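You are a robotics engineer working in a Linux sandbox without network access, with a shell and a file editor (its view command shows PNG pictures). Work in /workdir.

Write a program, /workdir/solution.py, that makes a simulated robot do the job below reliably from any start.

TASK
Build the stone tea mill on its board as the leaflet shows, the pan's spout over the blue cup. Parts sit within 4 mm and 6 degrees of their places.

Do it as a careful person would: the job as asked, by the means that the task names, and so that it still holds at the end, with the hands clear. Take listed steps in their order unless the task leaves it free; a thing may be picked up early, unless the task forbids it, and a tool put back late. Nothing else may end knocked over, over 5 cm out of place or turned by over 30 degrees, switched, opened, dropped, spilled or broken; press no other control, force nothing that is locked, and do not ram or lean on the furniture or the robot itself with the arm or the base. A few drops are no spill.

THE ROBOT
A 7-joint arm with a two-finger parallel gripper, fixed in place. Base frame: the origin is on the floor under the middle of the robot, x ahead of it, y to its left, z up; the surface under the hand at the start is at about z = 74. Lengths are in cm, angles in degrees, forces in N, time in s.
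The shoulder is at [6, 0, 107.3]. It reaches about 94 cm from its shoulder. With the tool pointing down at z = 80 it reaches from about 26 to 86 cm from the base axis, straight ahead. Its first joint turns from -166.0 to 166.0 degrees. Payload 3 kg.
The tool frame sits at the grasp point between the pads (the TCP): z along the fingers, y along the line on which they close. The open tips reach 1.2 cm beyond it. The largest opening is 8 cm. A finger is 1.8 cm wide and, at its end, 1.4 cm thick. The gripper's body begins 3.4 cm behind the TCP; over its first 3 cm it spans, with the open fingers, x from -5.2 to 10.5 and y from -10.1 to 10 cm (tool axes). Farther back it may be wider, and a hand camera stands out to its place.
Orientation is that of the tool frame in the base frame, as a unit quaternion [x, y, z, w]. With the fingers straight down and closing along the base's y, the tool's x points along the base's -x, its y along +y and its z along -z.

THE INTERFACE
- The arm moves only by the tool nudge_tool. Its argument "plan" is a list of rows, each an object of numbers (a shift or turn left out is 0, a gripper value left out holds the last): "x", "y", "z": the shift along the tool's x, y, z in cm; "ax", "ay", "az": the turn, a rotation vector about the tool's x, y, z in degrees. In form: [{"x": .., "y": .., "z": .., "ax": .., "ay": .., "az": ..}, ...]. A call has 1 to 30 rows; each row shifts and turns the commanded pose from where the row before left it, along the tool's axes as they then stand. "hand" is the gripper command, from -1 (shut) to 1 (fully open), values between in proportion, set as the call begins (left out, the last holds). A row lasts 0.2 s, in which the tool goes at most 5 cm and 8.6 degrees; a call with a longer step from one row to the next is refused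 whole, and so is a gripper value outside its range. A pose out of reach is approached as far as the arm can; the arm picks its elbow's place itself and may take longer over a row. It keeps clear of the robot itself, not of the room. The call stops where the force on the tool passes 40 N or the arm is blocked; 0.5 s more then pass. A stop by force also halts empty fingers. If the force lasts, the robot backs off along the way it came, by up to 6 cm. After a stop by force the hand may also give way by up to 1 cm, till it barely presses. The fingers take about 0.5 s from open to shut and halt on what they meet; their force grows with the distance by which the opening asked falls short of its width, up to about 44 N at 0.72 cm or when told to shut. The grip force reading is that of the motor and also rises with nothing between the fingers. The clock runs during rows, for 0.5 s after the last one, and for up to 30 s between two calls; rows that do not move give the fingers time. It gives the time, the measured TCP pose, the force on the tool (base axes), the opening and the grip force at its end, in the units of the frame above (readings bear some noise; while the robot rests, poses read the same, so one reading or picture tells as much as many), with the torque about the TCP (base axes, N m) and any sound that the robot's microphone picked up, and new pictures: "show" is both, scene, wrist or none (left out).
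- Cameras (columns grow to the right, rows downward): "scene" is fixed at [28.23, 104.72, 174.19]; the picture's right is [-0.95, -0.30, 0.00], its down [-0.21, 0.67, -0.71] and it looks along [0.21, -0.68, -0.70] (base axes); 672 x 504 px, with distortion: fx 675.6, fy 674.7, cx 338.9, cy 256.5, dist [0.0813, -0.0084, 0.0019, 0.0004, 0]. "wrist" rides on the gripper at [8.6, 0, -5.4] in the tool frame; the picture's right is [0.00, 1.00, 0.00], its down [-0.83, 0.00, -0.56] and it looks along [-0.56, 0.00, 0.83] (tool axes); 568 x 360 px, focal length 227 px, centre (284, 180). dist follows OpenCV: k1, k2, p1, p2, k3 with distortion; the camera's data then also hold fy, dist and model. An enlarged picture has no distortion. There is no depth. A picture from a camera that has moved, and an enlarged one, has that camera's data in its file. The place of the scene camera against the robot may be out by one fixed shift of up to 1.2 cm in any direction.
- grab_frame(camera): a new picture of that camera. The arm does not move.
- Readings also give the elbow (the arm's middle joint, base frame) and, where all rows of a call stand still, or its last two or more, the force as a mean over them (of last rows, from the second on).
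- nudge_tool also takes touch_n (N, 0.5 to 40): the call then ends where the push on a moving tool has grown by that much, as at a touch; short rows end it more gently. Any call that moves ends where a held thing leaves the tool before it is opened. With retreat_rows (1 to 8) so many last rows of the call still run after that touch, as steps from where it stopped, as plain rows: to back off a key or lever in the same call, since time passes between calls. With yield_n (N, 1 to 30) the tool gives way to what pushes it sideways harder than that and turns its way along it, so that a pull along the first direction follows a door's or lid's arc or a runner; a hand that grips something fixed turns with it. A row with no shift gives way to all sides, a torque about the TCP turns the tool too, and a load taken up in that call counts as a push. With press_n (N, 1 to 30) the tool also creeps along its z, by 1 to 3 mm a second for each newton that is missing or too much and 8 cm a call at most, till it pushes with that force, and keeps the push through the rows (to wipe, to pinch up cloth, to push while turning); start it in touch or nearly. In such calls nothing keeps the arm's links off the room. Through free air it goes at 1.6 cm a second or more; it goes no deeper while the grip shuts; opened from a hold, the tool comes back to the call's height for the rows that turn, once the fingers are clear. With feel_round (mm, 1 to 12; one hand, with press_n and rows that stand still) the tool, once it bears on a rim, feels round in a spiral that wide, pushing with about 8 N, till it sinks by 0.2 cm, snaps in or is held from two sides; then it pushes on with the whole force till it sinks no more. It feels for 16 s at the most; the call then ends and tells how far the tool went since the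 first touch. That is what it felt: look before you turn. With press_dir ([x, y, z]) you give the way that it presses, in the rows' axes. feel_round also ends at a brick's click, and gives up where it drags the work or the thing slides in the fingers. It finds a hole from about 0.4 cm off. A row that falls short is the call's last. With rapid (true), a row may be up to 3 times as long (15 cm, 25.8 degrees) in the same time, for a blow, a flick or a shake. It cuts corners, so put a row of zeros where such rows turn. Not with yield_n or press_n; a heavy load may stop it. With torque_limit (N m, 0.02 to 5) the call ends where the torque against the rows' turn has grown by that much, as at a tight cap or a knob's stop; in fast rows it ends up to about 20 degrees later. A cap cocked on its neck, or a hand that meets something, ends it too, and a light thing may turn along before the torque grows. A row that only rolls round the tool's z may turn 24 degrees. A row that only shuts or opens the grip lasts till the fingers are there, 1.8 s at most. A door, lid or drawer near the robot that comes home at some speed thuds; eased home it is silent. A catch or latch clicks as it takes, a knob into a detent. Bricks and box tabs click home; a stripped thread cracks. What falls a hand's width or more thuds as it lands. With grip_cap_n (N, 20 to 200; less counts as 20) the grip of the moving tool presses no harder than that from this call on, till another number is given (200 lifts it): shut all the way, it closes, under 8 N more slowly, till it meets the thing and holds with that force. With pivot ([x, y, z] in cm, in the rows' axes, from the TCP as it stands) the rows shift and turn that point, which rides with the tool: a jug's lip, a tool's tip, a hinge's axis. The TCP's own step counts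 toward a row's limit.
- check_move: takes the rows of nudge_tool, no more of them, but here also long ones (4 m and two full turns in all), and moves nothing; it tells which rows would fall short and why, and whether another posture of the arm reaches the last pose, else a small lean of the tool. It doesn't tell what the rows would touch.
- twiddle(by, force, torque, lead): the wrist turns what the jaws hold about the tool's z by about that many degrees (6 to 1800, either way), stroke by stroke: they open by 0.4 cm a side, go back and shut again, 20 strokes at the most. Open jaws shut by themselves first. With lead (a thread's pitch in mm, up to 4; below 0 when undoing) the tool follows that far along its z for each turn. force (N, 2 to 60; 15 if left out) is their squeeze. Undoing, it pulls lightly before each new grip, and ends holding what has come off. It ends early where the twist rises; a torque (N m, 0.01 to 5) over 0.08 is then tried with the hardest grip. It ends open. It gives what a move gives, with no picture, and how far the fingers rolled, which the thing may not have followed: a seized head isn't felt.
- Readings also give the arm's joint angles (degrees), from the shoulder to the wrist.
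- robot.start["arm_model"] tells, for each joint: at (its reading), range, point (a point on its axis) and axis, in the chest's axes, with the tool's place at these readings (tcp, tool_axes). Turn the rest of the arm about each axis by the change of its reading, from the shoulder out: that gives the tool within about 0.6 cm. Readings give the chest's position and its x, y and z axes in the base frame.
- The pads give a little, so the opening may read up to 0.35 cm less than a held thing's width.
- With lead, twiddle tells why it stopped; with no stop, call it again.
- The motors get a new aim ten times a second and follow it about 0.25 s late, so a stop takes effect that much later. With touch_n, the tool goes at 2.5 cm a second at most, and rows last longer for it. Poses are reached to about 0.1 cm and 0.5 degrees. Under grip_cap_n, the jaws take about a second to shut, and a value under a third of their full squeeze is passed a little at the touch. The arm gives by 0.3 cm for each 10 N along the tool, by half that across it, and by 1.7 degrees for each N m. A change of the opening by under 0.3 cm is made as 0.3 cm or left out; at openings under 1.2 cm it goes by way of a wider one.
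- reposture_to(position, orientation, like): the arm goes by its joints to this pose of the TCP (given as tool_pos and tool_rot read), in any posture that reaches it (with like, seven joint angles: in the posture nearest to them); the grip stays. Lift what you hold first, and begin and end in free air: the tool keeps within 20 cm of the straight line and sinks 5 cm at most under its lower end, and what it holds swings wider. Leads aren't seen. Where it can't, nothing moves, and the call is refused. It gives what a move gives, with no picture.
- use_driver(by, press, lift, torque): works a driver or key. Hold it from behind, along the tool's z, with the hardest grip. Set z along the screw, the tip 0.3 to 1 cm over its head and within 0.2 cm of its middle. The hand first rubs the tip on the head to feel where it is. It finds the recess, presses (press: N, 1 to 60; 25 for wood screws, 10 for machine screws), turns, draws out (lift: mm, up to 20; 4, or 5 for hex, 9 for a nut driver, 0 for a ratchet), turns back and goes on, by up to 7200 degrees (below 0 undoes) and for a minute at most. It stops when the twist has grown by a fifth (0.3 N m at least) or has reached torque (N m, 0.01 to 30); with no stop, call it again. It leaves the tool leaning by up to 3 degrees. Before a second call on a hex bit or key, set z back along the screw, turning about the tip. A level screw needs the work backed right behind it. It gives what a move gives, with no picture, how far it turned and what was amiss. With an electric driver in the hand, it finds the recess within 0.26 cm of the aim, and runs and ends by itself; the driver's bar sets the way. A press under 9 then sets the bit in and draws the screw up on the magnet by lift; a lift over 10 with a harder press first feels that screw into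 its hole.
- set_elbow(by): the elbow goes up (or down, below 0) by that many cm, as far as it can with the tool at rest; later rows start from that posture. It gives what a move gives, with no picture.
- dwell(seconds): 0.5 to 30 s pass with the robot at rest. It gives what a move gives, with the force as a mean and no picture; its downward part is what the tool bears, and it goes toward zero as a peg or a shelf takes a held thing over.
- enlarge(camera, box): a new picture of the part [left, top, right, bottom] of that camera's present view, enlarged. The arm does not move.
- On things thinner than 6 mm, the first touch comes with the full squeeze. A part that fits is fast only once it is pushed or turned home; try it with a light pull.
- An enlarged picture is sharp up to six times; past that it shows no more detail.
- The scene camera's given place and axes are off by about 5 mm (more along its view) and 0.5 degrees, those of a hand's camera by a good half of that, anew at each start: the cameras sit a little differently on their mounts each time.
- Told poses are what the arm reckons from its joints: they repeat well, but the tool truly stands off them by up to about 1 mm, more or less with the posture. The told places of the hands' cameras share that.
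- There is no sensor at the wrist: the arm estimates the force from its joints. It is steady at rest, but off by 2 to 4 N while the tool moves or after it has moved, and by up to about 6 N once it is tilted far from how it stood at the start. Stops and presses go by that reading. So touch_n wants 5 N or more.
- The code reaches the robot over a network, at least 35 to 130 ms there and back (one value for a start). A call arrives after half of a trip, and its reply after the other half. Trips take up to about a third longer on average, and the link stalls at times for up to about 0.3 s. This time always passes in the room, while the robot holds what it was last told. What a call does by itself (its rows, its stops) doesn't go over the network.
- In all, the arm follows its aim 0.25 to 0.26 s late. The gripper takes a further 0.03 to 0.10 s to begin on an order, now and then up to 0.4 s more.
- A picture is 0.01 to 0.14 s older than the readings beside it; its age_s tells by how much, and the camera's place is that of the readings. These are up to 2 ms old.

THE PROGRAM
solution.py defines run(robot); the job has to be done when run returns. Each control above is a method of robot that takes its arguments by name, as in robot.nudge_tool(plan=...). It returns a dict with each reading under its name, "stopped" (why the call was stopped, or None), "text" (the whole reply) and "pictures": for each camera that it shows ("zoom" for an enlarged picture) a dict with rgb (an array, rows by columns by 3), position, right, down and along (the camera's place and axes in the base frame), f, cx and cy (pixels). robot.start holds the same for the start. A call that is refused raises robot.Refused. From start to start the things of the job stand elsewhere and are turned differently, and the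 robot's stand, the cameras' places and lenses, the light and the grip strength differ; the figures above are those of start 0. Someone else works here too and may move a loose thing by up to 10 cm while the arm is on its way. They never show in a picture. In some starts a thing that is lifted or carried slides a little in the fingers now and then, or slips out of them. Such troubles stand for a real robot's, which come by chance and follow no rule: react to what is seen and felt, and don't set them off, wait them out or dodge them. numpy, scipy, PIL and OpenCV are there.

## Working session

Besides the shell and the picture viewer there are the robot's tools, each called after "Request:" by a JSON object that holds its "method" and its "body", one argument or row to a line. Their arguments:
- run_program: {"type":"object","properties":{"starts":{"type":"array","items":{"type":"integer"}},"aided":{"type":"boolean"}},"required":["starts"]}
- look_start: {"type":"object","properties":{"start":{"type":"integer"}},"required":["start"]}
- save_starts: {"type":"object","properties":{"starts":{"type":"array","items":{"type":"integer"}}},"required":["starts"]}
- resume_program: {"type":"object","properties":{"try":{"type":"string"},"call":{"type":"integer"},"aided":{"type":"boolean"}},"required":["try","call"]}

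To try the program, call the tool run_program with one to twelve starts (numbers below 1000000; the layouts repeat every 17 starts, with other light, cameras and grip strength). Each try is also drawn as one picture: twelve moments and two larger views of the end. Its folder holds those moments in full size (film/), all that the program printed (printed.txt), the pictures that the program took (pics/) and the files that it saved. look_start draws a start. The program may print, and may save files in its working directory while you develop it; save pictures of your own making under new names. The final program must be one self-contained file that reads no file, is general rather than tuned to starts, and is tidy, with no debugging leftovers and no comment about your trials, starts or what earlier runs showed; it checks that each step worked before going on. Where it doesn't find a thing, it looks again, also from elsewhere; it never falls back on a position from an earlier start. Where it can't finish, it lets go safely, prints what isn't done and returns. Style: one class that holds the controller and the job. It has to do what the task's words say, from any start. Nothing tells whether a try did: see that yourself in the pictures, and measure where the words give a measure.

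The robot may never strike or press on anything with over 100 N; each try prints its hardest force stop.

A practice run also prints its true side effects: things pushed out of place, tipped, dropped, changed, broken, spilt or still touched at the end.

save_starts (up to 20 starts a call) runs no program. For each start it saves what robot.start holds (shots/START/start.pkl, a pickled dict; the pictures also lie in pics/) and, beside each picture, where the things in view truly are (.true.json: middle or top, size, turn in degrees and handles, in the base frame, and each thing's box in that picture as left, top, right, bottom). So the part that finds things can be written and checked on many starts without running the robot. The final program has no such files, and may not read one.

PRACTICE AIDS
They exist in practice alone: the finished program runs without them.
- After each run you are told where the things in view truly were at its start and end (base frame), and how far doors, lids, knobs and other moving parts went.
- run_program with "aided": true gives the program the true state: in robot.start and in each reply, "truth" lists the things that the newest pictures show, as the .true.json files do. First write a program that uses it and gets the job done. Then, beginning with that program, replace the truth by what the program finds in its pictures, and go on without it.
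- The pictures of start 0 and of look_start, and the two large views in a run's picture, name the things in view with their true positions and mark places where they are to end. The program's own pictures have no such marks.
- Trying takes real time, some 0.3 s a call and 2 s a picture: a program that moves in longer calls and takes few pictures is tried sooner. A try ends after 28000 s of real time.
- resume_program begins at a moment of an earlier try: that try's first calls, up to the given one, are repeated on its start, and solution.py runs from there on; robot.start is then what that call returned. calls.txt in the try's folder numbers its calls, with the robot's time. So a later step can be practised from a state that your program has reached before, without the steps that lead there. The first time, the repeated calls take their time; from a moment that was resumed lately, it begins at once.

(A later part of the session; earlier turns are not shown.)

```bash
cd /workdir && sed -n 316,398p src/g_robot.py && cat src/c_things.py src/f_room.py
```

```text
                    return

    def sweep(self, bearing):
        """Views from high above the table, along some arcs round the shoulder."""
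        views = []
        for radius, swings in SWEEP:
            for swing in swings:
                with suppress(RuntimeError):
                    self.travel([from_polar([bearing + swing, radius, TABLE + 32, 0, 0, 0])])
                    views += [self.snap(box) for box in (None, [14, 0, 298, 180], [270, 0, 554, 180])]
        return views

    def survey(self):
        """Find the board, calibrate the camera on it and find everything else."""
        scene = self.robot.start['pictures']['scene']
        eye, along = np.array(scene['position']), np.array(scene['along'])
        centre = eye + along * (TABLE - eye[2]) / along[2]
        views = []
        for swing in (0, 35, -35):
            views += self.sweep(heading(centre - SHOULDER) + swing)
            self.colour = table_colour(views)
            if self.find_upright('board', views, centre, 45 + abs(swing)):
                break
        else:
            raise RuntimeError('the board was not found')
        middle, behind = self.middle('board'), apply(self.poses['board'], (0, 30, 0))
        self.find_upright('leaflet', views, behind, 30)
        close = [self.snap() for swing in (-80, 0, 90) if self.view_point(middle, swing, 25, 30)]
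        views += close
        self.mount, self.poses['board'] = calibrate(views, self.poses['board'])
        self.find_upright('leaflet', views, behind, 30)
        for name in SEARCH_ORDER:
            if not self.find_upright(name, views, middle, 65) and name in PARTS:
                self.lost[name] = middle
        self.area = cv2.convexHull(np.vstack([apply(pose, skin_of(shape))[:, :2]
                                              for shape, pose in self.others()]).astype(np.float32))

    def review(self, point):
        """Look at a place from all round, and bring what is known of the things there up to date."""
        top = make_relief(self.others())[cells(point[None])].max()
        point = np.r_[point[:2], (TABLE + top) / 2 + 1]
        views = self.circle(point, (-120, -60, 0, 70, 140), 27, 10.5)
        if not views:
            self.withdraw()
            return
        sound, sought = set(), set()
        for _ in range(2):
            for name in [name for name in self.lost if name not in sought]:
                self.find_tumbled(name, views, point)
                sought.add(name)
            for name in ['board', 'rack', 'leaflet', *reversed(PARTS)]:
                if name in self.poses and name not in sound and (
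                        np.linalg.norm(self.middle(name) - point) < 18 + SHAPES[name].radius):
                    self.revise(name, views, sound)
        before, self.mounted = self.mounted, []
        for name in PARTS:
            self.accept(name, 1.8 if name in before else 1)

    def revise(self, name, views, sound):
        """Fit a thing to the views of a review; add it to the sound ones if it is still there.

        A mounted part under one that is sound and in its place needs no more than its turn measured.
        """
        cover = COVERS.get(name)
        if name not in PARTS:
            if self.refine(name, views) is False:
                self.find_upright(name, views, self.middle(name), 15)
        elif (cover in sound and cover in self.mounted and PARTS[cover].on in self.poses
              and sits(PARTS[cover], self.poses[cover], self.home_of(cover), 1.5, turned=False)):
            if SHAPES[name] is PAN:
                self.refine(name, views, LEVEL)
        elif self.refine(name, views, FREE / 2) is False:
            self.lose(name)
            return
        sound.add(name)

    def seek(self, name):
        """Look for a missing part in ever farther places."""
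        lo, hi = self.area.min((0, 1)), self.area.max((0, 1))
        places = [np.r_[place, TABLE] for place in lattice(lo, hi, 22)
                  if self.inland(place) > -12 and np.linalg.norm(place - SHOULDER[:2]) < 78]
        last = self.lost[name]
        for place in [last] + sorted(places, key=lambda place: np.linalg.norm(place - last)):
# ---------------------------------------------------------------- the things

TABLE = 74.0
# Tints, as warmth and greenness against the table's.
PALE, DARK, GREY, COPPER = (0, 0.1), (-0.02, -0.17), (-0.34, -0.01), (0.35, -0.17)
BRASS, RED, BLUE, SHADED_BLUE = (0.45, 0.2), (0.46, -0.55), (-0.78, -0.04), (-0.4, -0.25)

CORNERS = [(4, 4), (-4, 4), (4, -4), (-4, -4)]     # of the legs, about the mill's axis
MILL_AT, CUP_AT, BRUSH_AT = (-5.75, 0), (5.05, 0), (9.95, 4.2)
LEGS_AT = [(MILL_AT[0] + x, y) for x, y in CORNERS]
RACK_HOLES = [(-10, 0.8), (-6, 0.8), (-2, 0.8), (2, 0.8), (6, 0.6), (10, 0.8)]
SOCKET_Z, SOCKET_DEPTH, CRANK_TIP = 2.1, 2.3, 5.22

BOARD = make_shape(
    [block((-12.25, 12.25), (-6.5, 6.5), (0, 2.4))],
    [rectangle(-12.24, 12.24, -6.49, 6.49, 2.35), rectangle(-12.25, 12.25, -6.5, 6.5, 0.03),
     ring(2.3, 2.4, CUP_AT)]
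    + [ring(r, z, at) for at in LEGS_AT + [BRUSH_AT] for r, z in ((0.86, 2.4), (0.735, 2.28))],
    [lathe((0.735, 1), (0.735, 2.28), (0.86, 2.4), (0.86, 3), at=at) for at in LEGS_AT + [BRUSH_AT]]
    + [lathe((2.3, 0.9), (2.3, 3), at=CUP_AT)], tints=[DARK])
RACK = make_shape(
    [block((-12.2, 12.2), (-2.2, 2.2), (0, 2))],
    [rectangle(-12.2, 12.2, -2.17, 2.17, 1.95), rectangle(-12.2, 12.2, -2.2, 2.2, 0.03)]
    + [ring(r, 2, (x, 0)) for x, r in RACK_HOLES],
    [lathe((r, 0.6), (r, 3), at=(x, 0)) for x, r in RACK_HOLES], tints=[DARK])
LEAFLET = make_shape(
    [block((-21, 21), (-10, 10), (0, 26.5), slope=0.6)],
    [loop((-21.1, -9.8, 0.45), (21.1, -9.8, 0.45), (21.1, 5.85, 26.5), (-21.1, 5.85, 26.5))],
    tints=[GREY])
LEG = make_shape(
    [lathe((0.56, 0), (0.7, 0.25), (0.7, 1.299), (1.155, 1.3), (1.155, 7.3), (0.7, 7.301),
           (0.7, 8.35), (0.56, 8.6))],
    [ring(1.155, 1.3), ring(1.155, 7.3), ring(0.7, 1.3), ring(0.7, 7.3),
     ring(0.56, 0), ring(0.56, 8.6)], tints=[PALE])
SEAT = make_shape(
    [lathe((0.9, 1.4), (0.9, 3.3), (0.72, 3.6)), block((-5.6, 5.6), (-5.6, 5.6), (0, 1.4))],
    [rectangle(-5.59, 5.59, -5.59, 5.59, 1.35), rectangle(-5.6, 5.6, -5.6, 5.6, 0.03),
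     ring(0.9, 1.4), ring(0.72, 3.6)]
    + [ring(r, z, at) for at in CORNERS for r, z in ((0.89, 1.4), (0.735, 1.24))],
    [lathe((0.735, -1), (0.735, 1.24), (0.89, 1.4), (0.89, 2), at=at) for at in CORNERS], tints=[DARK])
CUP = make_shape(
    [lathe((1.93, 0), (2.3, 2.4), (2.81, 4.95))],
    [ring(2.81, 4.95), ring(2.57, 4.95)],
    [lathe((1.7, 0.5), (2.57, 4.95), (2.57, 6))], tints=[GREY, BLUE, SHADED_BLUE])
PAN = make_shape(
    [lathe((6.76, 0), (6.76, 2.1)), block((0, 9.75), (-1.3, 1.3), (0, 2.1))],
    [ring(r, z, span=(12, 348)) for r, z in ((6.61, 0.38), (6.61, 2.1), (6.76, 2.1))]
    + [line((6.8, side * y, z), (9.75, side * y, z)) for side in (-1, 1)
       for y, z in ((1.3, 0), (1.3, 2.1), (1.15, 0.38))]
    + [line((9.75, y, 0), (9.75, y, 2.1)) for y in (-1.3, 1.3)]
    + [line((9.75, -1.15, 0.38), (9.75, 1.15, 0.38)), ring(0.95, 0.36)],
    [lathe((6.61, 0.4), (6.61, 3)), lathe((0.95, -1), (0.95, 1)),
     block((0, 11), (-1.15, 1.15), (0.4, 3))], tints=[COPPER])
BED = make_shape(
    [lathe((4.5, 0.1), (4.5, 3.18), (1.34, 3.181), (1.34, 5.38), (1.11, 5.7))],
    [ring(4.5, 3.18), ring(1.34, 3.2), ring(1.11, 5.7)], tints=[GREY])
RUNNER = make_shape(
    [lathe((4.5, 0.15), (4.5, 3.98), (4.3, 4.2))],
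    [ring(1.65, 4.2), ring(1.45, 4.0),
     loop(*[(4.46, y, SOCKET_Z + z) for y, z in ((-0.62, -0.62), (0.62, -0.62),
                                                 (0.62, 0.62), (-0.62, 0.62))])],
    [lathe((1.45, -1), (1.45, 4.0), (1.65, 4.2), (1.65, 5))], tints=[GREY])
CRANK = make_shape(
    [block((-1.28, 1.42), (-1.1, 1.1), (0, 1.2)), block((0, CRANK_TIP), (-0.6, 0.6), (0, 1.2))],
    [ring(0.51, 1.08)]
    + [line((x0, side * y0, z), (x1, side * y1, z)) for z in (0.02, 1.17) for side in (-1, 1)
       for x0, y0, x1, y1 in ((-1.28, 0, -1.28, 1.1), (-1.28, 1.09, 1.42, 1.09),
                              (1.42, 0.6, 4.95, 0.6), (CRANK_TIP, 0, CRANK_TIP, 0.45))],
    [lathe((0.51, -1), (0.51, 1.08), (0.62, 1.2), (0.62, 2))], tints=[PALE])
HANDLE = make_shape(
    [lathe((0.35, 0), (0.44, 0.15), (0.44, 1.199), (0.79, 1.2), (0.935, 4.0), (0.845, 5.18),
           (0.505, 5.6))],
    [ring(0.79, 1.2), ring(0.505, 5.6)], tints=[RED])
HOPPER = make_shape(
    [lathe((1.22, 0), (1.38, 0.2), (1.38, 1.199), (2.0, 1.2), (2.8, 2.42), (2.8, 3.57))],
    [ring(2.8, 3.57), ring(2.56, 3.57), ring(2.55, 2.52), ring(1.08, 1.37)],
    [lathe((1.08, -1), (1.08, 1.37), (2.55, 2.52), (2.56, 4))], tints=[PALE])
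BRUSH = make_shape(
    [lathe((0.55, 0), (0.65, 0.2), (0.65, 5.97), (0.72, 5.971), (0.72, 7.2), (1.21, 9.6),
           (0.92, 10.3))],
    [ring(0.72, 5.97), ring(0.72, 7.2), ring(0.92, 10.3)], tints=[PALE, DARK, BRASS])


def make_hold(at, width, gap, play=0.3, leans=(), spins=range(0, 360, 10), line='y', fits=True):
    """A way to take a part.

    at, spins:   the grasp point in it, and how that may be turned about its axis
    line:        its axis along which the fingers close
    width, gap:  the opening of the fingers on it and round it
    play:        how much higher the fingers may take it, to keep off what it lies on
    leans:       the turns about the fingers' line at which it rests, besides upright
    fits:        whether it can be mounted from this hold
    """
    axes = {'x': turn('z', 90), 'y': shift(), 'z': turn('y', 90) @ turn('z', 90)}[line]
    return Record(at=at, width=width, gap=gap, play=play, leans=(0, *leans), spins=spins,
                  line=line, axes=axes, fits=fits, load=hull(fingers(gap), 0.5))


def make_part(shape, needs, home, entry, holds, faces=0, way=(0, 0, -1), past=0.3, squeeze=200):
    """How a part goes onto the mill.

    needs, home: what has to be there, and its pose in the frame of the first of those
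    faces:       how many turns of it look alike (0: all)
    way, entry:  the direction in which it goes in, and how deep
    past:        how far beyond its home it is pushed, unless it is felt to be there
    squeeze:     the most that the fingers may press it
    """
    return Record(shape=shape, needs=needs, on=needs[0], home=home, entry=entry, holds=holds,
                  faces=faces, way=np.array(way), past=past, squeeze=squeeze)


LEGS = ['leg 1', 'leg 2', 'leg 3', 'leg 4']
END_FOR_END = shift(z=LEG.hi[2]) @ turn('y', 180)
IN_SOCKET = shift(4.5 - SOCKET_DEPTH + CRANK_TIP, 0, SOCKET_Z - 0.6) @ turn('z', 180)
PARTS = {           # in the leaflet's order
    **{name: make_part(LEG, ['board'], shift(*at, 1.1), 1.3,
                       [make_hold((0, 0, z), 2.3, 4.2, 0.7, [90]) for z in (6.3, 2.3, 4.3)]
                       + [make_hold((1.9, 0, 4.3), 6, 7.6, 0.1, line='z', fits=False)])
       for name, at in zip(LEGS, LEGS_AT)},
    'seat': make_part(SEAT, ['board', *LEGS], shift(*MILL_AT, 8.4), 1.3,
                      [make_hold((0, 0, 3), 1.8, 3.6)], faces=4),
    'cup': make_part(CUP, ['board'], shift(*CUP_AT, 0.9), 1.5,
                     [make_hold((0, 0, z), width, 7.2, 0.3, [80, 180])
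                      for z, width in ((4.3, 5.6), (2, 4.8))], squeeze=25),
    'pan': make_part(PAN, ['seat', 'cup'], shift(z=1.4), 2.2,
                     [make_hold((0, 6.68, 2.05), 0.3, 1.8, spins=range(-50, 240, 10))], faces=1),
    'bed stone': make_part(BED, ['pan'], shift(z=0.4), 1.8, [make_hold((0, 0, 4.75), 2.7, 4.6)]),
    'runner stone': make_part(RUNNER, ['bed stone'], shift(z=3.2) @ turn('z', -90), 2.5,
                              [make_hold((0, 2.8, 3.9), 3.35, 4.3)], faces=1),
    'crank arm': make_part(CRANK, ['runner stone'], IN_SOCKET, SOCKET_DEPTH,
                           [make_hold((0, 0, 1.5), 2.2, 3.6, spins=[0]),
                            make_hold((3.2, 0, 0.6), 1.2, 3, 1.15, [180], [0], fits=False),
                            make_hold((1.97, 0, 0.6), 6.5, 8, 1.15, [90, 180], [0], 'x', False)],
                           faces=1, way=(1, 0, 0), past=0),
    'crank handle': make_part(HANDLE, ['crank arm'], shift(), 1.2,
                              [make_hold((0, 0, 3.8), 1.85, 3.4, 0.85, [87]),
                               make_hold((0.6, 0, 2.8), 5.6, 7.2, 0.3, line='z', fits=False)]),
    'hopper': make_part(HOPPER, ['runner stone'], shift(z=3), 1.2,
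                        [make_hold((0, 0, 3.1), 5.6, 7.2, 0.6, [57, 180])], squeeze=25),
    'brush': make_part(BRUSH, ['board'], shift(*BRUSH_AT, 0.9), 1.5,
                       [make_hold((0, 0, z), width, 3.8, 0.8, [87])
                        for z, width in ((7.3, 1.6), (4.8, 1.3))]),
}
SHAPES = {'board': BOARD, 'leaflet': LEAFLET, 'rack': RACK,
          **{name: part.shape for name, part in PARTS.items()}}
COVERS = {**dict.fromkeys(LEGS, 'seat'), 'seat': 'pan', 'pan': 'bed stone',
          'bed stone': 'runner stone'}


def alike(part):
    """The turns that leave a part as it was."""
    ends = [np.eye(4), END_FOR_END] if part.shape is LEG else [np.eye(4)]
    return [turn('z', yaw) @ end for end in ends for yaw in range(0, 360, 360 // (part.faces or 24))]


def misfit(part, pose, home):
    """How far a part is out of its seat, off to the side of it, leaning and turned."""
    off = inv(home) @ pose
    depth = off[:3, 3] @ part.way
    return np.array([-depth, np.linalg.norm(off[:3, 3] - depth * part.way), lean_of(off),
                     wrap(yaw_of(off) * part.faces) / max(part.faces, 1)])


def sits(part, pose, home, leeway=1, turned=True):
    """Whether a part is at home, as far as a measurement with some leeway can tell."""
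    out, aside, lean, yaw = misfit(part, pose, home)
    return (-0.7 < out < 0.33 * leeway and aside < 0.55 * leeway and abs(yaw * turned) < 5
            and lean < (2.5 if part.shape is LEG else 4.5) * leeway)


def resting(shape, pose):
    """A pose raised or lowered till the shape touches the table."""
    return shift(z=TABLE - apply(pose, skin_of(shape))[:, 2].min()) @ pose


# ---------------------------------------------------------------- room to move

CELL, MARGINS, FLOOR = 0.25, (0.15, 0.5, 1.0, 1.6, 2.4), TABLE + 0.25


def to_polar(tool):
    """A tool pose as bearing, radius, height, turn against the arm and lean."""
    arm, upright = tool[:2, 3] - SHOULDER[:2], tool @ DOWN
    yaw = yaw_of(upright)
    lean = to_twist(turn('z', -yaw) @ upright)[3:5]
    return np.array([heading(arm), np.hypot(*arm), tool[2, 3], wrap(yaw - heading(arm), -135), *lean])


def from_polar(v):
    return (shift(*SHOULDER[:2]) @ turn('z', v[0]) @ shift(v[1], 0, v[2]) @ turn('z', v[3])
            @ from_twist([0, 0, 0, *v[4:], 0]) @ DOWN)


def paced(path, step):
    """Poses along a line of polar poses, at most a step apart and slow at both ends."""
    poses = [from_polar(v) for v in path]
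    spent = np.cumsum([0] + [max(way / step, angle / 7.5) + 1e-6
                             for way, angle in map(apart, poses, poses[1:])])
    rows = np.arange(1, np.ceil(spent[-1]) + 3)
    done = np.cumsum(np.minimum(3, np.minimum(rows, rows[::-1])))
    return [from_polar([np.interp(share * spent[-1], spent, column) for column in np.transpose(path)])
            for share in done / done[-1] if spent[-1] > 0.01]


def lane(start, end, cost):
    """The line between two polar poses that swerves so as to gather the least of a cost."""
    scale = np.array([np.radians(start[1] + end[1]) / 2, 1])
    way, straight = (end - start)[:2] * scale, np.linspace(start, end, 21)
    side, offsets = np.r_[unit(way)[::-1] * (-1, 1) / scale, 0, 0, 0, 0], np.arange(-24.0, 25, 3)
    jumps = np.abs(offsets - offsets[:, None])
    lengths = np.where(jumps < 7, np.hypot(jumps, np.linalg.norm(way) / 20), np.inf)
    total, tracks = np.where(offsets == 0, 0, np.inf), offsets[:, None]
    for stage in straight[1:]:
        options = total + lengths * [[cost(stage + offset * side)] for offset in offsets]
        total, tracks = options.min(1), np.c_[tracks[options.argmin(1)], offsets]
    track = np.r_[0, np.convolve(tracks[offsets == 0][0], (0.25, 0.5, 0.25), 'valid'), 0]
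    path = straight + track[:, None] * side
    return np.vstack([*(np.linspace(a, b, 3, False) for a, b in zip(path, path[1:])), end])


def rows_along(poses):
    return [dict(zip(('x', 'y', 'z', 'ax', 'ay', 'az'), to_twist(inv(a) @ b).tolist()))
            for a, b in zip(poses, poses[1:])]


def wrist_of(tool):
    """The frame of the arm's wrist, which sits behind the hand and towards the elbow."""
    up, flange = -tool[:3, 2], apply(tool, (0, 0, -20.7))
    towards = flange - SHOULDER - (0, 0, 25)
    out = unit(towards - up * (towards @ up))
    return frame(np.column_stack([out, np.cross(up, out), up]), flange - 8.8 * out)


def stretch_of(tool):
    return np.linalg.norm(wrist_of(tool)[:3, 3] - SHOULDER)


def within_reach(tool):
    arm = tool[:2, 3] - SHOULDER[:2]
    return (tool[2, 2] < -0.15
            and YAW_RANGE[0] < wrap(yaw_of(tool @ DOWN) - heading(arm), -135) < YAW_RANGE[1]
            and REACH[0] < stretch_of(tool) < REACH[1])


def cells(pts):
    return tuple(np.clip(pts[:, :2] / CELL + 480.5, 0, 959).astype(int).T)


def height_map(things):
    heights = np.zeros((960, 960), np.float32)
    for shape, pose in things:
        pts = apply(pose, skin_of(shape))
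        np.maximum.at(heights, cells(pts), pts[:, 2])
    return heights


def lies_on(upper, lower):
    """Whether the thing in one height map is over that in another."""
    both = np.nonzero(upper * lower)
    return np.sign(upper[both] - lower[both]).sum() > 8


def make_relief(things):
    """A map of the heights of some things, with a layer grown by each of the margins."""
    heights, layers = height_map(things), []
    for margin in MARGINS:
        disc = cv2.getStructuringElement(cv2.MORPH_ELLIPSE, (2 * round(margin / CELL) + 1,) * 2)
        layers.append(np.maximum(cv2.dilate(heights, disc) + margin, FLOOR))
    return np.dstack(layers)


def shortfall(relief, tool, load):
    """How far the hand, with more points in its frame, must rise to keep each margin."""
    pts = np.vstack([apply(tool, np.vstack([BODY_POINTS, load])),
                     apply(wrist_of(tool), WRIST_POINTS)])
    return (relief[cells(pts)] - pts[:, 2:]).max(0)


def rate(relief, tool, load, play=0):
    """A pose of the tool, raised by up to some play, with a cost for being cramped or awkward."""
    if not within_reach(tool):
        return Record(cost=np.inf, tool=tool)
    short, polar = shortfall(relief, tool, load), to_polar(tool)
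    lift = max(short[0], 0)
    cost = ((short > lift) @ (0, 8, 3, 1, 0.3) + 3 * lift + max(REACH[0] + 4 - stretch_of(tool), 0)
            + np.hypot(*polar[4:]) / 7 + ((polar[3] - 30) / 150) ** 2)
    return Record(cost=np.inf if lift > play else cost, tool=shift(z=lift) @ tool)


def cheapest(options):
    """The options that can be had, by their cost."""
    return sorted((option for option in options if option.cost < np.inf), key=attrgetter('cost'))


def way_out(pose):
    """The direction in which the fingers come off a part: along it if it stands, else up."""
    return pose[:3, 2] * np.sign(pose[2, 2]) if abs(pose[2, 2]) > 0.7 else np.array([0, 0, 1.0])


def clear_of(shape, pose, tool):
    """A tool pose drawn back till the fingers are off a part."""
    way = way_out(pose)
    top = (apply(pose, skin_of(shape)) @ way).max()
    return shift(*way * (top - tool[:3, 3] @ way + 2)) @ tool


def grips_of(part, hold, pose):
    """Poses of the tool in a part's frame that come from above and keep the hand off it."""
    way, hand = way_out(pose), np.vstack([hold.load[::3], BODY_POINTS[BODY_POINTS[:, 2] > -7]])
    endwise = hold.line == 'z'
    for spin, flip in product(hold.spins, (0, 180) if part.faces == 1 or endwise else (0,)):
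        level = turn('z', spin) @ shift(*hold.at) @ hold.axes @ turn('z', flip)
        slant = abs((pose @ level)[:3, 1] @ way)
        if slant < (0.5 if len(hold.spins) == 1 else 0.15 if endwise else 0.09):
            for pitch in [0] if endwise else range(-180, 180, 10):
                grip = level @ turn('y', pitch) @ DOWN
                if ((pose @ grip)[2, 2] < -0.45
                        and outside_shape(part.shape, apply(grip, hand)).min() > 0.05):
                    yield grip


def rests_of(part, hold, grip):
    """Poses in which a gripped part may be put on the table, each with a cost for its lean."""
    if hold.line == 'z':
        return [Record(cost=60, pose=resting(part.shape, DOWN @ inv(grip)))]
    level = turn('z', 90 - heading(grip[:2, 1])) @ shift(*-part.shape.middle)
    return [Record(cost=25 + abs(lean) / 3, pose=resting(part.shape, turn('y', lean) @ level))
            for lean in {side * lean for lean in hold.leans for side in (-1, 1)} - {-180}]
```

```bash
cd /workdir && cat src/a_geom.py src/b_hand.py src/d_vision.py src/e_search.py
```

```text
"""Build the stone tea mill on its board, in the order of the leaflet.

Every thing is known by its shape.  The wrist camera, calibrated on the fingers
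and the board, finds things by colour and measures them by their edges: on the
table, in the fingers and on the mill.  Each part is gripped where the hand has
room, measured again over its seat, put in by touch and then checked.
Lengths are in cm, angles in degrees, forces in N; poses are 4 x 4 matrices.
"""
from collections import Counter
from contextlib import suppress
from itertools import islice, product
from operator import attrgetter
from types import SimpleNamespace as Record

import cv2
import numpy as np
from scipy.spatial.transform import Rotation


# ---------------------------------------------------------------- poses

def frame(rot=None, pos=(0, 0, 0)):
    pose = np.eye(4)
    if rot is not None:
        pose[:3, :3] = rot
    pose[:3, 3] = pos
    return pose


def shift(x=0, y=0, z=0):
    return frame(pos=(x, y, z))


def turn(axis, degrees):
    return from_twist([0, 0, 0] + [degrees * (axis == name) for name in 'xyz'])


def inv(pose):
    return frame(pose[:3, :3].T, -pose[:3, :3].T @ pose[:3, 3])


def apply(pose, pts):
    return np.asarray(pts, float) @ pose[:3, :3].T + pose[:3, 3]


def from_twist(v):
    """The pose that a shift and a rotation vector stand for."""
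    return frame(cv2.Rodrigues(np.radians(v[3:]))[0], v[:3])


def to_twist(pose):
    return np.append(pose[:3, 3], np.degrees(cv2.Rodrigues(pose[:3, :3])[0]))


def apart(a, b):
    """Distance and angle between two poses."""
    v = to_twist(inv(a) @ b)
    return np.linalg.norm(v[:3]), np.linalg.norm(v[3:])


def wrap(angle, low=-180):
    return (angle - low) % 360 + low


def heading(v):
    return np.degrees(np.arctan2(v[1], v[0]))


def yaw_of(pose):
    """The turn about the vertical that is left when the lean is taken out."""
    return heading((pose[0, 0] + pose[1, 1], pose[1, 0] - pose[0, 1]))


def lean_of(pose):
    return np.degrees(np.arccos(np.clip(pose[2, 2], -1, 1)))


def unit(v):
    return v / (np.linalg.norm(v, axis=-1, keepdims=True) + 1e-9)


# ---------------------------------------------------------------- shapes

def lathe(*profile, at=(0, 0)):
    """A turned body from (radius, height) pairs, bottom up."""
    r, z = np.array(profile, float).T
    return Record(r=r, z=z, at=at,
                  lo=np.r_[np.subtract(at, r.max()), z[0]], hi=np.r_[np.add(at, r.max()), z[-1]])


def block(*limits, slope=0):
    """A box from its x, y and z limits; its front may slope back."""
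    lo, hi = np.sort(np.array(limits, float), axis=1).T
    return Record(r=None, lo=lo, hi=hi, slope=slope)


def outside(bodies, pts):
    """Roughly how far points lie outside of a set of bodies; negative inside."""
    x, y, z = np.moveaxis(pts, -1, 0)
    gap = np.full(x.shape, np.inf)
    for body in bodies:
        if body.r is None:
            side = np.maximum(np.maximum(body.lo[0] - x, x - body.hi[0]),
                              np.maximum(body.lo[1] + body.slope * z - y, y - body.hi[1]))
        else:
            side = np.hypot(x - body.at[0], y - body.at[1]) - np.interp(z, body.z, body.r)
        gap = np.minimum(gap, np.maximum(side, np.maximum(body.lo[2] - z, z - body.hi[2])))
    return gap


def outside_shape(shape, pts):
    return np.maximum(outside(shape.solid, pts), -outside(shape.hollow, pts))


def ring(radius, z, at=(0, 0), span=(0, 360)):
    """Edge points (place and direction) round a level circle."""
    a = np.radians(np.linspace(*span, int(np.clip(30 * radius, 20, 80)), endpoint=False))
    c, s = np.cos(a), np.sin(a)
    return np.c_[at[0] + radius * c, at[1] + radius * s, z + 0 * a, -s, c, 0 * a]


def line(a, b):
    """Edge points (place and direction) along a straight edge, short of its ends."""
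    a, b = np.array(a, float), np.array(b, float)
    count = int(np.clip(np.linalg.norm(b - a) / 0.22, 5, 40))
    share = np.linspace(0.1, 0.9, count)[:, None]
    return np.c_[a + share * (b - a), unit(b - a) + 0 * share]


def loop(*corners):
    return np.vstack([line(a, b) for a, b in zip(corners, corners[1:] + corners[:1])])


def rectangle(x0, x1, y0, y1, z):
    return loop((x0, y0, z), (x1, y0, z), (x1, y1, z), (x0, y1, z))


def lattice(lo, hi, step):
    axes = [np.linspace(a, b, int(np.ceil((b - a) / step)) + 1) for a, b in zip(lo, hi)]
    return np.stack(np.meshgrid(*axes, indexing='ij'), -1).reshape(-1, len(axes))


def make_shape(solid, edges, hollow=(), tints=()):
    """Solid bodies less hollow ones, with their edges and tints, the one seen from above first."""
    lo = np.min([body.lo for body in solid], axis=0)
    hi = np.max([body.hi for body in solid], axis=0)
    return Record(solid=solid, hollow=hollow, edges=np.vstack([np.zeros((0, 6)), *edges]),
                  lo=lo, hi=hi, middle=(lo + hi) / 2, radius=np.linalg.norm(hi - lo) / 2,
                  round=all(body.r is not None for body in solid), tints=tints,
                  skin=None, bulk=None)


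def bulk_of(shape):
    """Points that fill a shape, its hollows too."""
    if shape.bulk is None:
        pts = lattice(shape.lo + 0.01, shape.hi - 0.01, shape.radius / 20)
        shape.bulk = pts[outside(shape.solid, pts) < 0]
    return shape.bulk


def skin_of(shape):
    """Points that cover the surface of a shape."""
    if shape.skin is None:
        step = max(0.2, shape.radius / 70)
        pts = lattice(shape.lo, shape.hi, step)
        shape.skin = pts[np.abs(outside_shape(shape, pts)) < 0.55 * step]
    return shape.skin


def span_of(shape):
    """How far an upright shape reaches out from its middle."""
    return np.linalg.norm((bulk_of(shape) - shape.middle)[:, :2], axis=1).max()


def contour(body, eye):
    """Edge points where the curved side of a turned body leaves the sight of an eye."""
    r, z = np.r_[0, body.r, 0], np.r_[body.z[0], body.z, body.z[-1]]
    dr, dz = np.diff(r), np.diff(z)
    reach, bearing = np.hypot(*eye[:2]) + 1e-9, np.arctan2(eye[1], eye[0])
    limit = (r[:-1] * dz + (eye[2] - z[:-1]) * dr) / (reach * np.maximum(dz, 1e-9))
    edges = [np.zeros((0, 6))]
    for i in np.flatnonzero((np.abs(limit) < 1) & (dz > 0.6)):
        for a in bearing + np.arccos(limit[i]) * np.array([-1, 1]):
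            edges.append(line(*[(r[j] * np.cos(a), r[j] * np.sin(a), z[j]) for j in (i, i + 1)]))
    for i in range(1, len(r) - 1):
        rim = ring(r[i], z[i])
        facing = rim[:, :2] @ eye[:2] / (r[i] * reach)
        edges.append(rim[(facing > limit[i - 1]) != (facing > limit[i])])
    return np.vstack(edges)


def hidden(shape, pts, eye):
    """Which points a shape hides from an eye, all in the shape's frame."""
    ray = unit(eye - pts)
    with np.errstate(divide='ignore', invalid='ignore'):
        ends = np.stack([(shape.lo - pts) / ray, (shape.hi - pts) / ray])
    first = np.maximum(ends.min(0).max(1), 0.12)
    last = np.minimum(ends.max(0).min(1), np.linalg.norm(eye - pts, axis=1))
    cut = last > first
    if cut.any():
        along = first[cut, None] + np.linspace(0, 1, 60) ** 1.5 * (last - first)[cut, None]
        probes = pts[cut, None] + along[..., None] * ray[cut, None]
        cut[cut] = (outside_shape(shape, probes) < -0.03).any(1)
    return cut


# ---------------------------------------------------------------- the hand

DOWN = turn('y', 180)                   # the tool pointing down, its camera looking along +x
MOUNT = shift(8.6, 0, -5.5) @ turn('y', -34.22) @ turn('z', 90)      # the told camera
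WRIST_F, WRIST_SIZE = 226.8, np.array([568, 360])
SHOULDER, REACH = np.array([6, 0, 107.3]), (20.5, 70)       # the reach is that of the wrist
EASY_JOINTS = [-15, 0, 135, 0, 60, 0]   # from the second on, with the hand high and the elbow up
YAW_RANGE = (-108, 198)                 # of the tool against the arm's direction
BODY = [block((-2.2, 2.2), (-10.2, 10.2), (-5, -3.4)),
        block((-3.2, 3.2), (-10.4, 10.4), (-12, -5)),
        block((-5.3, 0), (-3, 3), (-10, -4.6)),
        block((6.7, 10.6), (-1.9, 1.9), (-9, -4.4)),
        block((0, 9), (-1.2, 1.2), (-12, -7)),
        block((-5.5, 5.5), (-5.5, 5.5), (-30, -10.5))]


def fingers(opening):
    """The two fingers at an opening, as boxes in the tool's frame."""
    return [block((-half, half), side * (opening / 2 + np.array(depths)), heights)
            for side in (-1, 1)
            for half, depths, heights in ((0.92, (0, 1.35), (-0.7, 1.1)),
                                          (1.1, (0.45, 2.0), (-1.5, -0.6)),
                                          (1.1, (0.9, 2.7), (-3.4, -1.5)))]


def hull(bodies, step):
    """Points on the faces of some boxes."""
    grids = [lattice(body.lo, body.hi, step) for body in bodies]
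    return np.vstack([pts[outside([body], pts) > -1e-6] for body, pts in zip(bodies, grids)])


BODY_POINTS = np.vstack([hull(BODY[:-1], 1), hull(BODY[-1:], 2)])
WRIST_POINTS = np.array([(6.3 * np.cos(a), y, -6.3 * np.sin(a))
                         for a in np.linspace(0, 2 * np.pi, 24) for y in np.linspace(-9, 9, 13)])
PALM = make_shape([block((-2, 2), (-10, 10), (-10, -3.5))], [])


# ---------------------------------------------------------------- measuring in pictures

OPPONENT = np.array([[1 / 3, 0.8, -1], [1 / 3, 0, 2], [1 / 3, -0.8, -1]], np.float32)


def view_from(tool, mount, opening):
    """What the wrist camera takes in at a pose of the tool."""
    return Record(tool=tool, pose=tool @ mount, f=WRIST_F, size=WRIST_SIZE, centre=WRIST_SIZE / 2,
                  hand=[(make_shape(fingers(opening), []), tool), (PALM, tool)])


def make_view(picture, mount, opening):
    """A wrist picture as brightness, warmth and greenness, with its noise and place."""
    axes = np.column_stack([picture['right'], picture['down'], picture['along']])
    camera = frame(Rotation.from_matrix(axes).as_matrix(), picture['position'])
    view = view_from(camera @ inv(MOUNT), mount, opening)
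    rgb = np.asarray(picture['rgb'], np.float32)
    view.size, view.f = np.array(rgb.shape[1::-1]), picture['f']
    view.centre = np.array([picture['cx'], picture['cy']]) - 0.5
    view.colour = np.log(cv2.GaussianBlur(rgb, (0, 0), 1.0) + 25) @ OPPONENT
    gx, gy = (cv2.Sobel(view.colour, cv2.CV_32F, *way, scale=1 / 8) for way in ((1, 0), (0, 1)))
    view.noise = float(np.median(np.sqrt((gx ** 2 + gy ** 2).sum(2))))
    return view


def project(view, pts):
    """Pixels and depths of points."""
    local = apply(inv(view.pose), pts)
    depth = np.maximum(local[..., 2], 1e-3)
    return local[..., :2] / depth[..., None] * view.f + view.centre, depth


def in_picture(view, pixels, border=3):
    return ((pixels > border) & (pixels < view.size - 1 - border)).all(-1)


def sample(image, pixels):
    pixels = pixels.astype(np.float32)
    return cv2.remap(image, pixels[..., 0], pixels[..., 1], cv2.INTER_LINEAR)


def in_sight(view, pts, things):
    """Which points show in a view past the hand and some (shape, pose) pairs."""
    seen = in_picture(view, project(view, pts)[0])
    for shape, pose in things + view.hand:
        if seen.any():
            back = inv(pose)
            seen[seen] = ~hidden(shape, apply(back, pts[seen]), apply(back, view.pose[:3, 3]))
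    return seen


def edges_in_sight(view, shape, pose, others):
    edges = shape.edges
    if shape.solid[0].r is not None:
        edges = np.vstack([edges, contour(shape.solid[0], apply(inv(pose), view.pose[:3, 3]))])
    return edges[in_sight(view, apply(pose, edges[:, :3]), [(shape, pose)] + others)]


def match_edges(view, pose, edges, tolerance):
    """Pair edge points with the nearest clear edges of a picture.

    Gives the points, the direction in which the picture measures each of them,
    how far each is off that way, and how good each match is (0 to 1).
    """
    pts = apply(pose, edges[:, :3])
    pixels, depth = project(view, pts)
    along = unit(project(view, pts + 0.01 * edges[:, 3:] @ pose[:3, :3].T)[0] - pixels)
    across = along[:, ::-1] * (-1, 1)
    scale = view.f / depth
    width = np.maximum(tolerance * scale, 0.7)
    reach = int(min(2.5 * np.median(width), 45)) + 3
    steps = np.arange(-reach, reach + 1.0)
    track = pixels[:, None] + steps[:, None] * across[:, None]
    strips = [sample(view.colour, track + k * along[:, None]) for k in (-2.4, -0.8, 0.8, 2.4)]
    rise = np.linalg.norm(np.gradient(sum(strips) / 4, axis=1), axis=2)
    askew = np.linalg.norm(strips[3] - strips[0], axis=2) / 4.8
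    before, here, after = rise[:, :-2], rise[:, 1:-1], rise[:, 2:]
    peak = (here > before) & (here >= after) & (here > 2 * askew[:, 1:-1])
    at = steps[1:-1] + peak * 0.5 * (before - after) / np.minimum(before - 2 * here + after, -1e-9)
    clear = peak * here ** 2 / (here ** 2 + (3 * view.noise + 0.006) ** 2)
    score = clear * np.exp(-0.5 * (at / width[:, None]) ** 2)
    best = np.arange(len(pts)), score.argmax(1)
    slope = -(across * (pixels - view.centre)).sum(1) / view.f
    return pts, np.c_[across, slope] @ view.pose[:3, :3].T, at[best] / scale, score[best]


def leverage(axes, pts, ways):
    """How far a twist of a frame moves points along given directions."""
    ways = ways @ axes[:3, :3]
    return np.c_[ways, np.radians(np.cross(apply(inv(axes), pts), ways))]


def fit(shape, pose, views, slack, others=(), axes=None, reach=0.5, finest=0.03):
    """Move a shape from a guessed pose onto its edges in some views.

    slack tells how far it may be off along and about the axes (level ones through
    its middle, unless given), reach how far the edges are sought at first.
    Gives the pose, the share of its edges found (quality) and how many show (count).
    """
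    if axes is None:
        axes = frame(pos=apply(pose, shape.middle))
    stiffness = 1 / np.maximum(slack, 1e-4) ** 2
    local, moved = inv(axes) @ pose, np.zeros(6)
    rounds = int(np.ceil(np.log(reach / finest) / np.log(1.45))) + 1
    for i, tolerance in enumerate([*np.geomspace(reach, finest, rounds), finest, finest]):
        if i in (0, rounds // 2 + 1):
            shown = [(view, edges_in_sight(view, shape, pose, list(others))) for view in views]
        matches = [match_edges(view, pose, edges, tolerance)
                   for view, edges in shown if len(edges) > 5]
        if not matches:
            return Record(pose=pose, quality=0.0, count=0)
        pts, ways, off, score = (np.concatenate(column) for column in zip(*matches))
        rows = leverage(frame(axes[:3, :3], apply(axes, moved[:3])), pts, ways)
        weight = score / (0.1 ** 2 + tolerance ** 2)
        moved += np.linalg.solve(rows.T @ (rows * weight[:, None]) + np.diag(stiffness),
                                 rows.T @ (weight * off) - stiffness * moved)
        pose = axes @ from_twist(moved) @ local
    return Record(pose=pose, quality=float(score.mean()), count=len(score))


def calibrate(views, board):
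    """The camera's true place on the tool and the board's pose, from views of the board."""
    mount, board = MOUNT, shift(z=TABLE - board[2, 3]) @ board
    stiffness = np.diag(1 / np.array([1, 1, 1, 1, 1, 1, 2, 2, 1e-3, 1e-3, 1e-3, 5]) ** 2)
    for tolerance in (0.8, 0.7, 0.6, 0.5, 0.4, 0.3, 0.2, 0.15, 0.1, 0.08, 0.06, 0.05, 0.04, 0.04):
        normal, pull = stiffness.copy(), np.zeros(12)
        for view in views:
            view.pose = view.tool @ mount
            edges = edges_in_sight(view, BOARD, board, [])
            if len(edges) > 5:
                pts, ways, off, score = match_edges(view, board, edges, tolerance)
                rows = np.c_[-leverage(view.pose, pts, ways), leverage(board, pts, ways)]
                normal += rows.T @ (rows * score[:, None]) / 0.1 ** 2
                pull += rows.T @ (score * off) / 0.1 ** 2
        step = np.linalg.solve(normal, pull)
        mount, board = mount @ from_twist(step[:6]), board @ from_twist(step[6:])
    return mount, board
# ---------------------------------------------------------------- finding things

SWEEP = ((36, (-36, 0, 36)), (53, (46, 23, 0, -23, -46)), (69, (-42, -21, 0, 21, 42)))
SEARCH_ORDER = ['rack', 'seat', 'pan', 'runner stone', 'bed stone', 'cup', 'crank handle', 'brush',
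                'hopper', *LEGS, 'crank arm']
LEVEL, FREE = np.array([1, 1, 0.05, 0.01, 0.01, 4]), np.array([1, 1, 0.5, 6, 6, 6])    # slacks
SEEN = 0.33                         # the least quality of a fit that is believed


def table_colour(views):
    """The commonest warm colour in some views."""
    pixels = np.vstack([view.colour[::6, ::6, 1:].reshape(-1, 2) for view in views])
    pixels = pixels[pixels[:, 0] > 0.08]
    colour = np.median(pixels, axis=0)
    for width in (0.1, 0.06, 0.06):
        colour = np.median(pixels[np.abs(pixels - colour).max(1) < width], axis=0)
    return colour


def sharpness(view, pts):
    """Pixels to the centimetre at some points; nought outside of the picture."""
    distance = np.linalg.norm(pts - view.pose[:3, 3], axis=-1)
    return in_picture(view, project(view, pts)[0]) * view.f / distance


def tint_map(views, colour, tints, pts):
    """How much of some tints (0 to 1) a grid of points shows, taken over all views."""
    total, weights, metric = np.zeros(pts.shape[:-1]), 1e-9, np.array([1, 3])
    for view in views:
        shown = (sample(view.colour, project(view, pts)[0])[..., 1:] - colour) * metric
        off = np.min([np.linalg.norm(shown - tint, axis=-1) / np.linalg.norm(tint)
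                      for tint in metric * tints], axis=0)
        weight = sharpness(view, pts) ** 3
        total, weights = total + weight * np.clip(1.1 - 1.1 * off, 0, 1), weights + weight
    return (total / weights).astype(np.float32)


def upright_guesses(shape, views, colour, centre, reach):
    """Poses round a place, likeliest first, where the tint fits a shape that stands on the table."""
    share, levels = np.histogram(bulk_of(shape)[:, 2], 6)
    level = np.average(levels[1:] + levels[:-1], weights=(share / share.max()) ** 4) / 2
    if shape is LEAFLET:
        level = 0.5                 # only its foot stands out against the table
    span = span_of(shape)
    rest, cell = shift(*-shape.middle[:2], TABLE), 0.35 if span < 10 else 0.6

    def grid(half):
        ticks = cell * np.arange(-(half // cell), half // cell + 1)
        return np.dstack([*np.meshgrid(ticks, ticks), np.full((len(ticks),) * 2, TABLE + level)])

    pts, around = grid(reach + span + 2) + (*centre[:2], 0), grid(span + 2)
    shown = tint_map(views, colour, shape.tints[:1], pts)
    best, yaws = np.zeros(shown.shape), np.zeros(shown.shape)
    for yaw in [0] if shape.round else range(0, 360, 6):
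        gap = outside(shape.solid, apply(inv(turn('z', yaw) @ rest), around))
        inner, outer = gap < 0, (gap > 0.7) & (gap < 2)
        score = cv2.filter2D(shown, -1, inner / inner.sum() - outer / outer.sum())
        yaws[score > best], best = yaw, np.maximum(best, score)
    best[np.linalg.norm(pts[..., :2] - centre[:2], axis=-1) > reach] = 0
    while best.max() > 0.1:
        at = np.unravel_index(best.argmax(), best.shape)
        place = shift(*pts[at][:2]) @ turn('z', yaws[at])
        other = shift(z=0.7) if shape.round else turn('z', 180)     # in the rack, or end for end
        yield best[at], [place @ rest, place @ other @ rest]
        best[np.linalg.norm(pts - pts[at], axis=-1) < np.clip(span, 1.5, 6)] = 0


def tumbled_guesses(shape, views, colour, centre, reach, others, random):
    """Poses round a place, likeliest first, where the tint fits a shape at any lean and height."""
    cell, corner = 0.4, np.r_[centre[:2] - reach, TABLE - 1]
    size = (np.array([2 * reach, 2 * reach, 24]) / cell).astype(int)
    pts = corner + cell * np.indices(size).reshape(3, -1).T
    shown = tint_map(views, colour, shape.tints, pts.reshape(-1, size[2], 3)).ravel() ** 1.5
    gap = pts[:, 2] - TABLE
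    for other, place in others:
        near = np.linalg.norm(pts - apply(place, other.middle), axis=1) < other.radius + 2
        gap[near] = np.minimum(gap[near], outside_shape(other, apply(inv(place), pts[near])))
    shown[gap < 0] = 0
    filled = shown + np.clip(gap + 0.2, -0.6, 0)
    probes = shape.middle + shape.radius * random.uniform(-1.5, 1.5, (60000, 3))
    depth = outside(shape.solid, probes)
    inner, outer = (probes[chosen][:110] - shape.middle
                    for chosen in (depth < 0, (depth > 0.5) & (depth < 1.4)))

    def look_up(volume, body, rots, middles):
        index = (middles[:, None] + body @ rots.as_matrix().transpose(0, 2, 1) - corner) / cell + 0.5
        return volume[np.ravel_multi_index(index.astype(int).T, size, mode='clip')]

    odds = shown.astype(float) ** 2 * (gap < 2 + shape.radius) + 1e-12
    middles = pts[random.choice(len(pts), 8000, p=odds / odds.sum())]
    leans = np.r_[np.zeros(2000), np.full(2000, 90), random.uniform(0, 180, 4000)]
    rots = Rotation.from_euler('zyz', np.c_[random.uniform(0, 360, 8000), leans,
                                            random.uniform(0, 360, 8000)], degrees=True)
    for spread in np.geomspace(0.5, 0.06, 12):
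        score = (look_up(filled, inner, rots, middles).mean(0)
                 - look_up(shown, outer, rots, middles).mean(0)
                 - 0.2 * np.maximum(look_up(gap, inner, rots, middles).min(0) - 0.5, 0))
        kinds = np.c_[middles / max(2.5, shape.radius), 1.5 * rots.apply((0, 0, 1))].round()
        order = np.argsort(-score)
        best = order[np.sort(np.unique(kinds[order], axis=0, return_index=True)[1])][:150]
        found = [(score[i], frame(rots[i].as_matrix(), middles[i])) for i in best]
        parents = np.repeat(best, 20)
        steps = random.normal(0, spread, (len(parents), 6)) * (np.arange(len(parents)) % 20 > 0)[:, None]
        middles = middles[parents] + 2 * steps[:, :3]
        rots = Rotation.from_rotvec(0.7 * steps[:, 3:]) * rots[parents]
    flips = [shift(), turn('x', 180)] + [turn('y', 180), turn('z', 180)] * (shape is CRANK)
    marks, taken = np.r_[[shape.hi * (0, 0, 1), shape.lo * (not shape.round)]] - shape.middle, []
    for score, pose in found:
        if score > 0.03 and all(np.abs(apply(pose, marks) - old).max() > 0.9 for old in taken):
            taken.append(apply(pose, marks))
            yield score, [pose @ flip @ shift(*-shape.middle) for flip in flips]


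def overlaps(shape, pose, others):
    """Whether a shape lies where something else is known to be; a peg may stand in the rack."""
    pts = apply(pose, bulk_of(shape)[::7])
    return any((outside(other.solid, apply(inv(place), pts)) < 0).mean() > 0.17
               for other, place in others if not (other is RACK and shape.round))


def swept(pose, pts):
    """Points of a shape at every whole degree of a turn about its axis."""
    return np.stack([apply(pose @ turn('z', yaw), pts) for yaw in range(360)])


def face_spout(pose, views, colour):
    """The pan's pose, turned to where its spout shows."""
    spout = lattice((8, -1.5, 1), (9.6, 1.5, 1), 0.2)
    return pose @ turn('z', tint_map(views, colour, PAN.tints, swept(pose, spout)).mean(1).argmax())


def face_socket(pose, view, others):
    """The runner's pose, turned to where a view shows its socket, or None."""
    mouth = swept(pose, lattice((4.5, -0.5, SOCKET_Z - 0.3), (4.5, 0.5, SOCKET_Z + 0.5), 0.1))
    light = sample(view.colour, project(view, mouth)[0])[..., 0].mean(1)
    middle = mouth.mean(1)
    facing = (unit(middle - apply(pose, (0, 0, SOCKET_Z))) * unit(view.pose[:3, 3] - middle)).sum(1)
    seen = (facing > 0.15) & in_sight(view, middle, others)
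    dark = np.minimum(np.roll(light, 16), np.roll(light, -16)) - light
    dark *= seen & np.roll(seen, 16) & np.roll(seen, -16)
    return pose @ turn('z', dark.argmax()) if dark.max() > 0.15 else None


def search(shape, guesses, views, colour, slack, others):
    """Fit a shape from some guesses by tint; give the fits, the likeliest first."""
    fits, free = [], (guess for guess in guesses if not overlaps(shape, guess[1][0], others))
    for tint, poses in islice(free, 10):
        middle = apply(poses[0], shape.middle)
        near = sorted(views, key=lambda view: -sharpness(view, middle))[:int(5 + shape.radius)]
        if shape is PAN:
            poses = [face_spout(fit(shape, pose, near, slack, reach=1).pose, near, colour)
                     for pose in poses]
        if shape is LEAFLET:
            poses = [pose for pose in poses if pose[:2, 1] @ pose[:2, 3] > 0]
        for pose in poses:
            found = fit(shape, pose, near, slack, others,
                        reach=max(0.7, shape.radius / 15), finest=0.1)
            found.merit = found.quality * tint ** 0.5
            if lean_of(found.pose) > 120 and shape is not LEG:      # parts seldom land on their heads
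                found.merit *= 0.75
            if found.count > 30 and not overlaps(shape, found.pose, others):
                fits.append(found)
    return sorted(fits, key=attrgetter('merit'), reverse=True)
```

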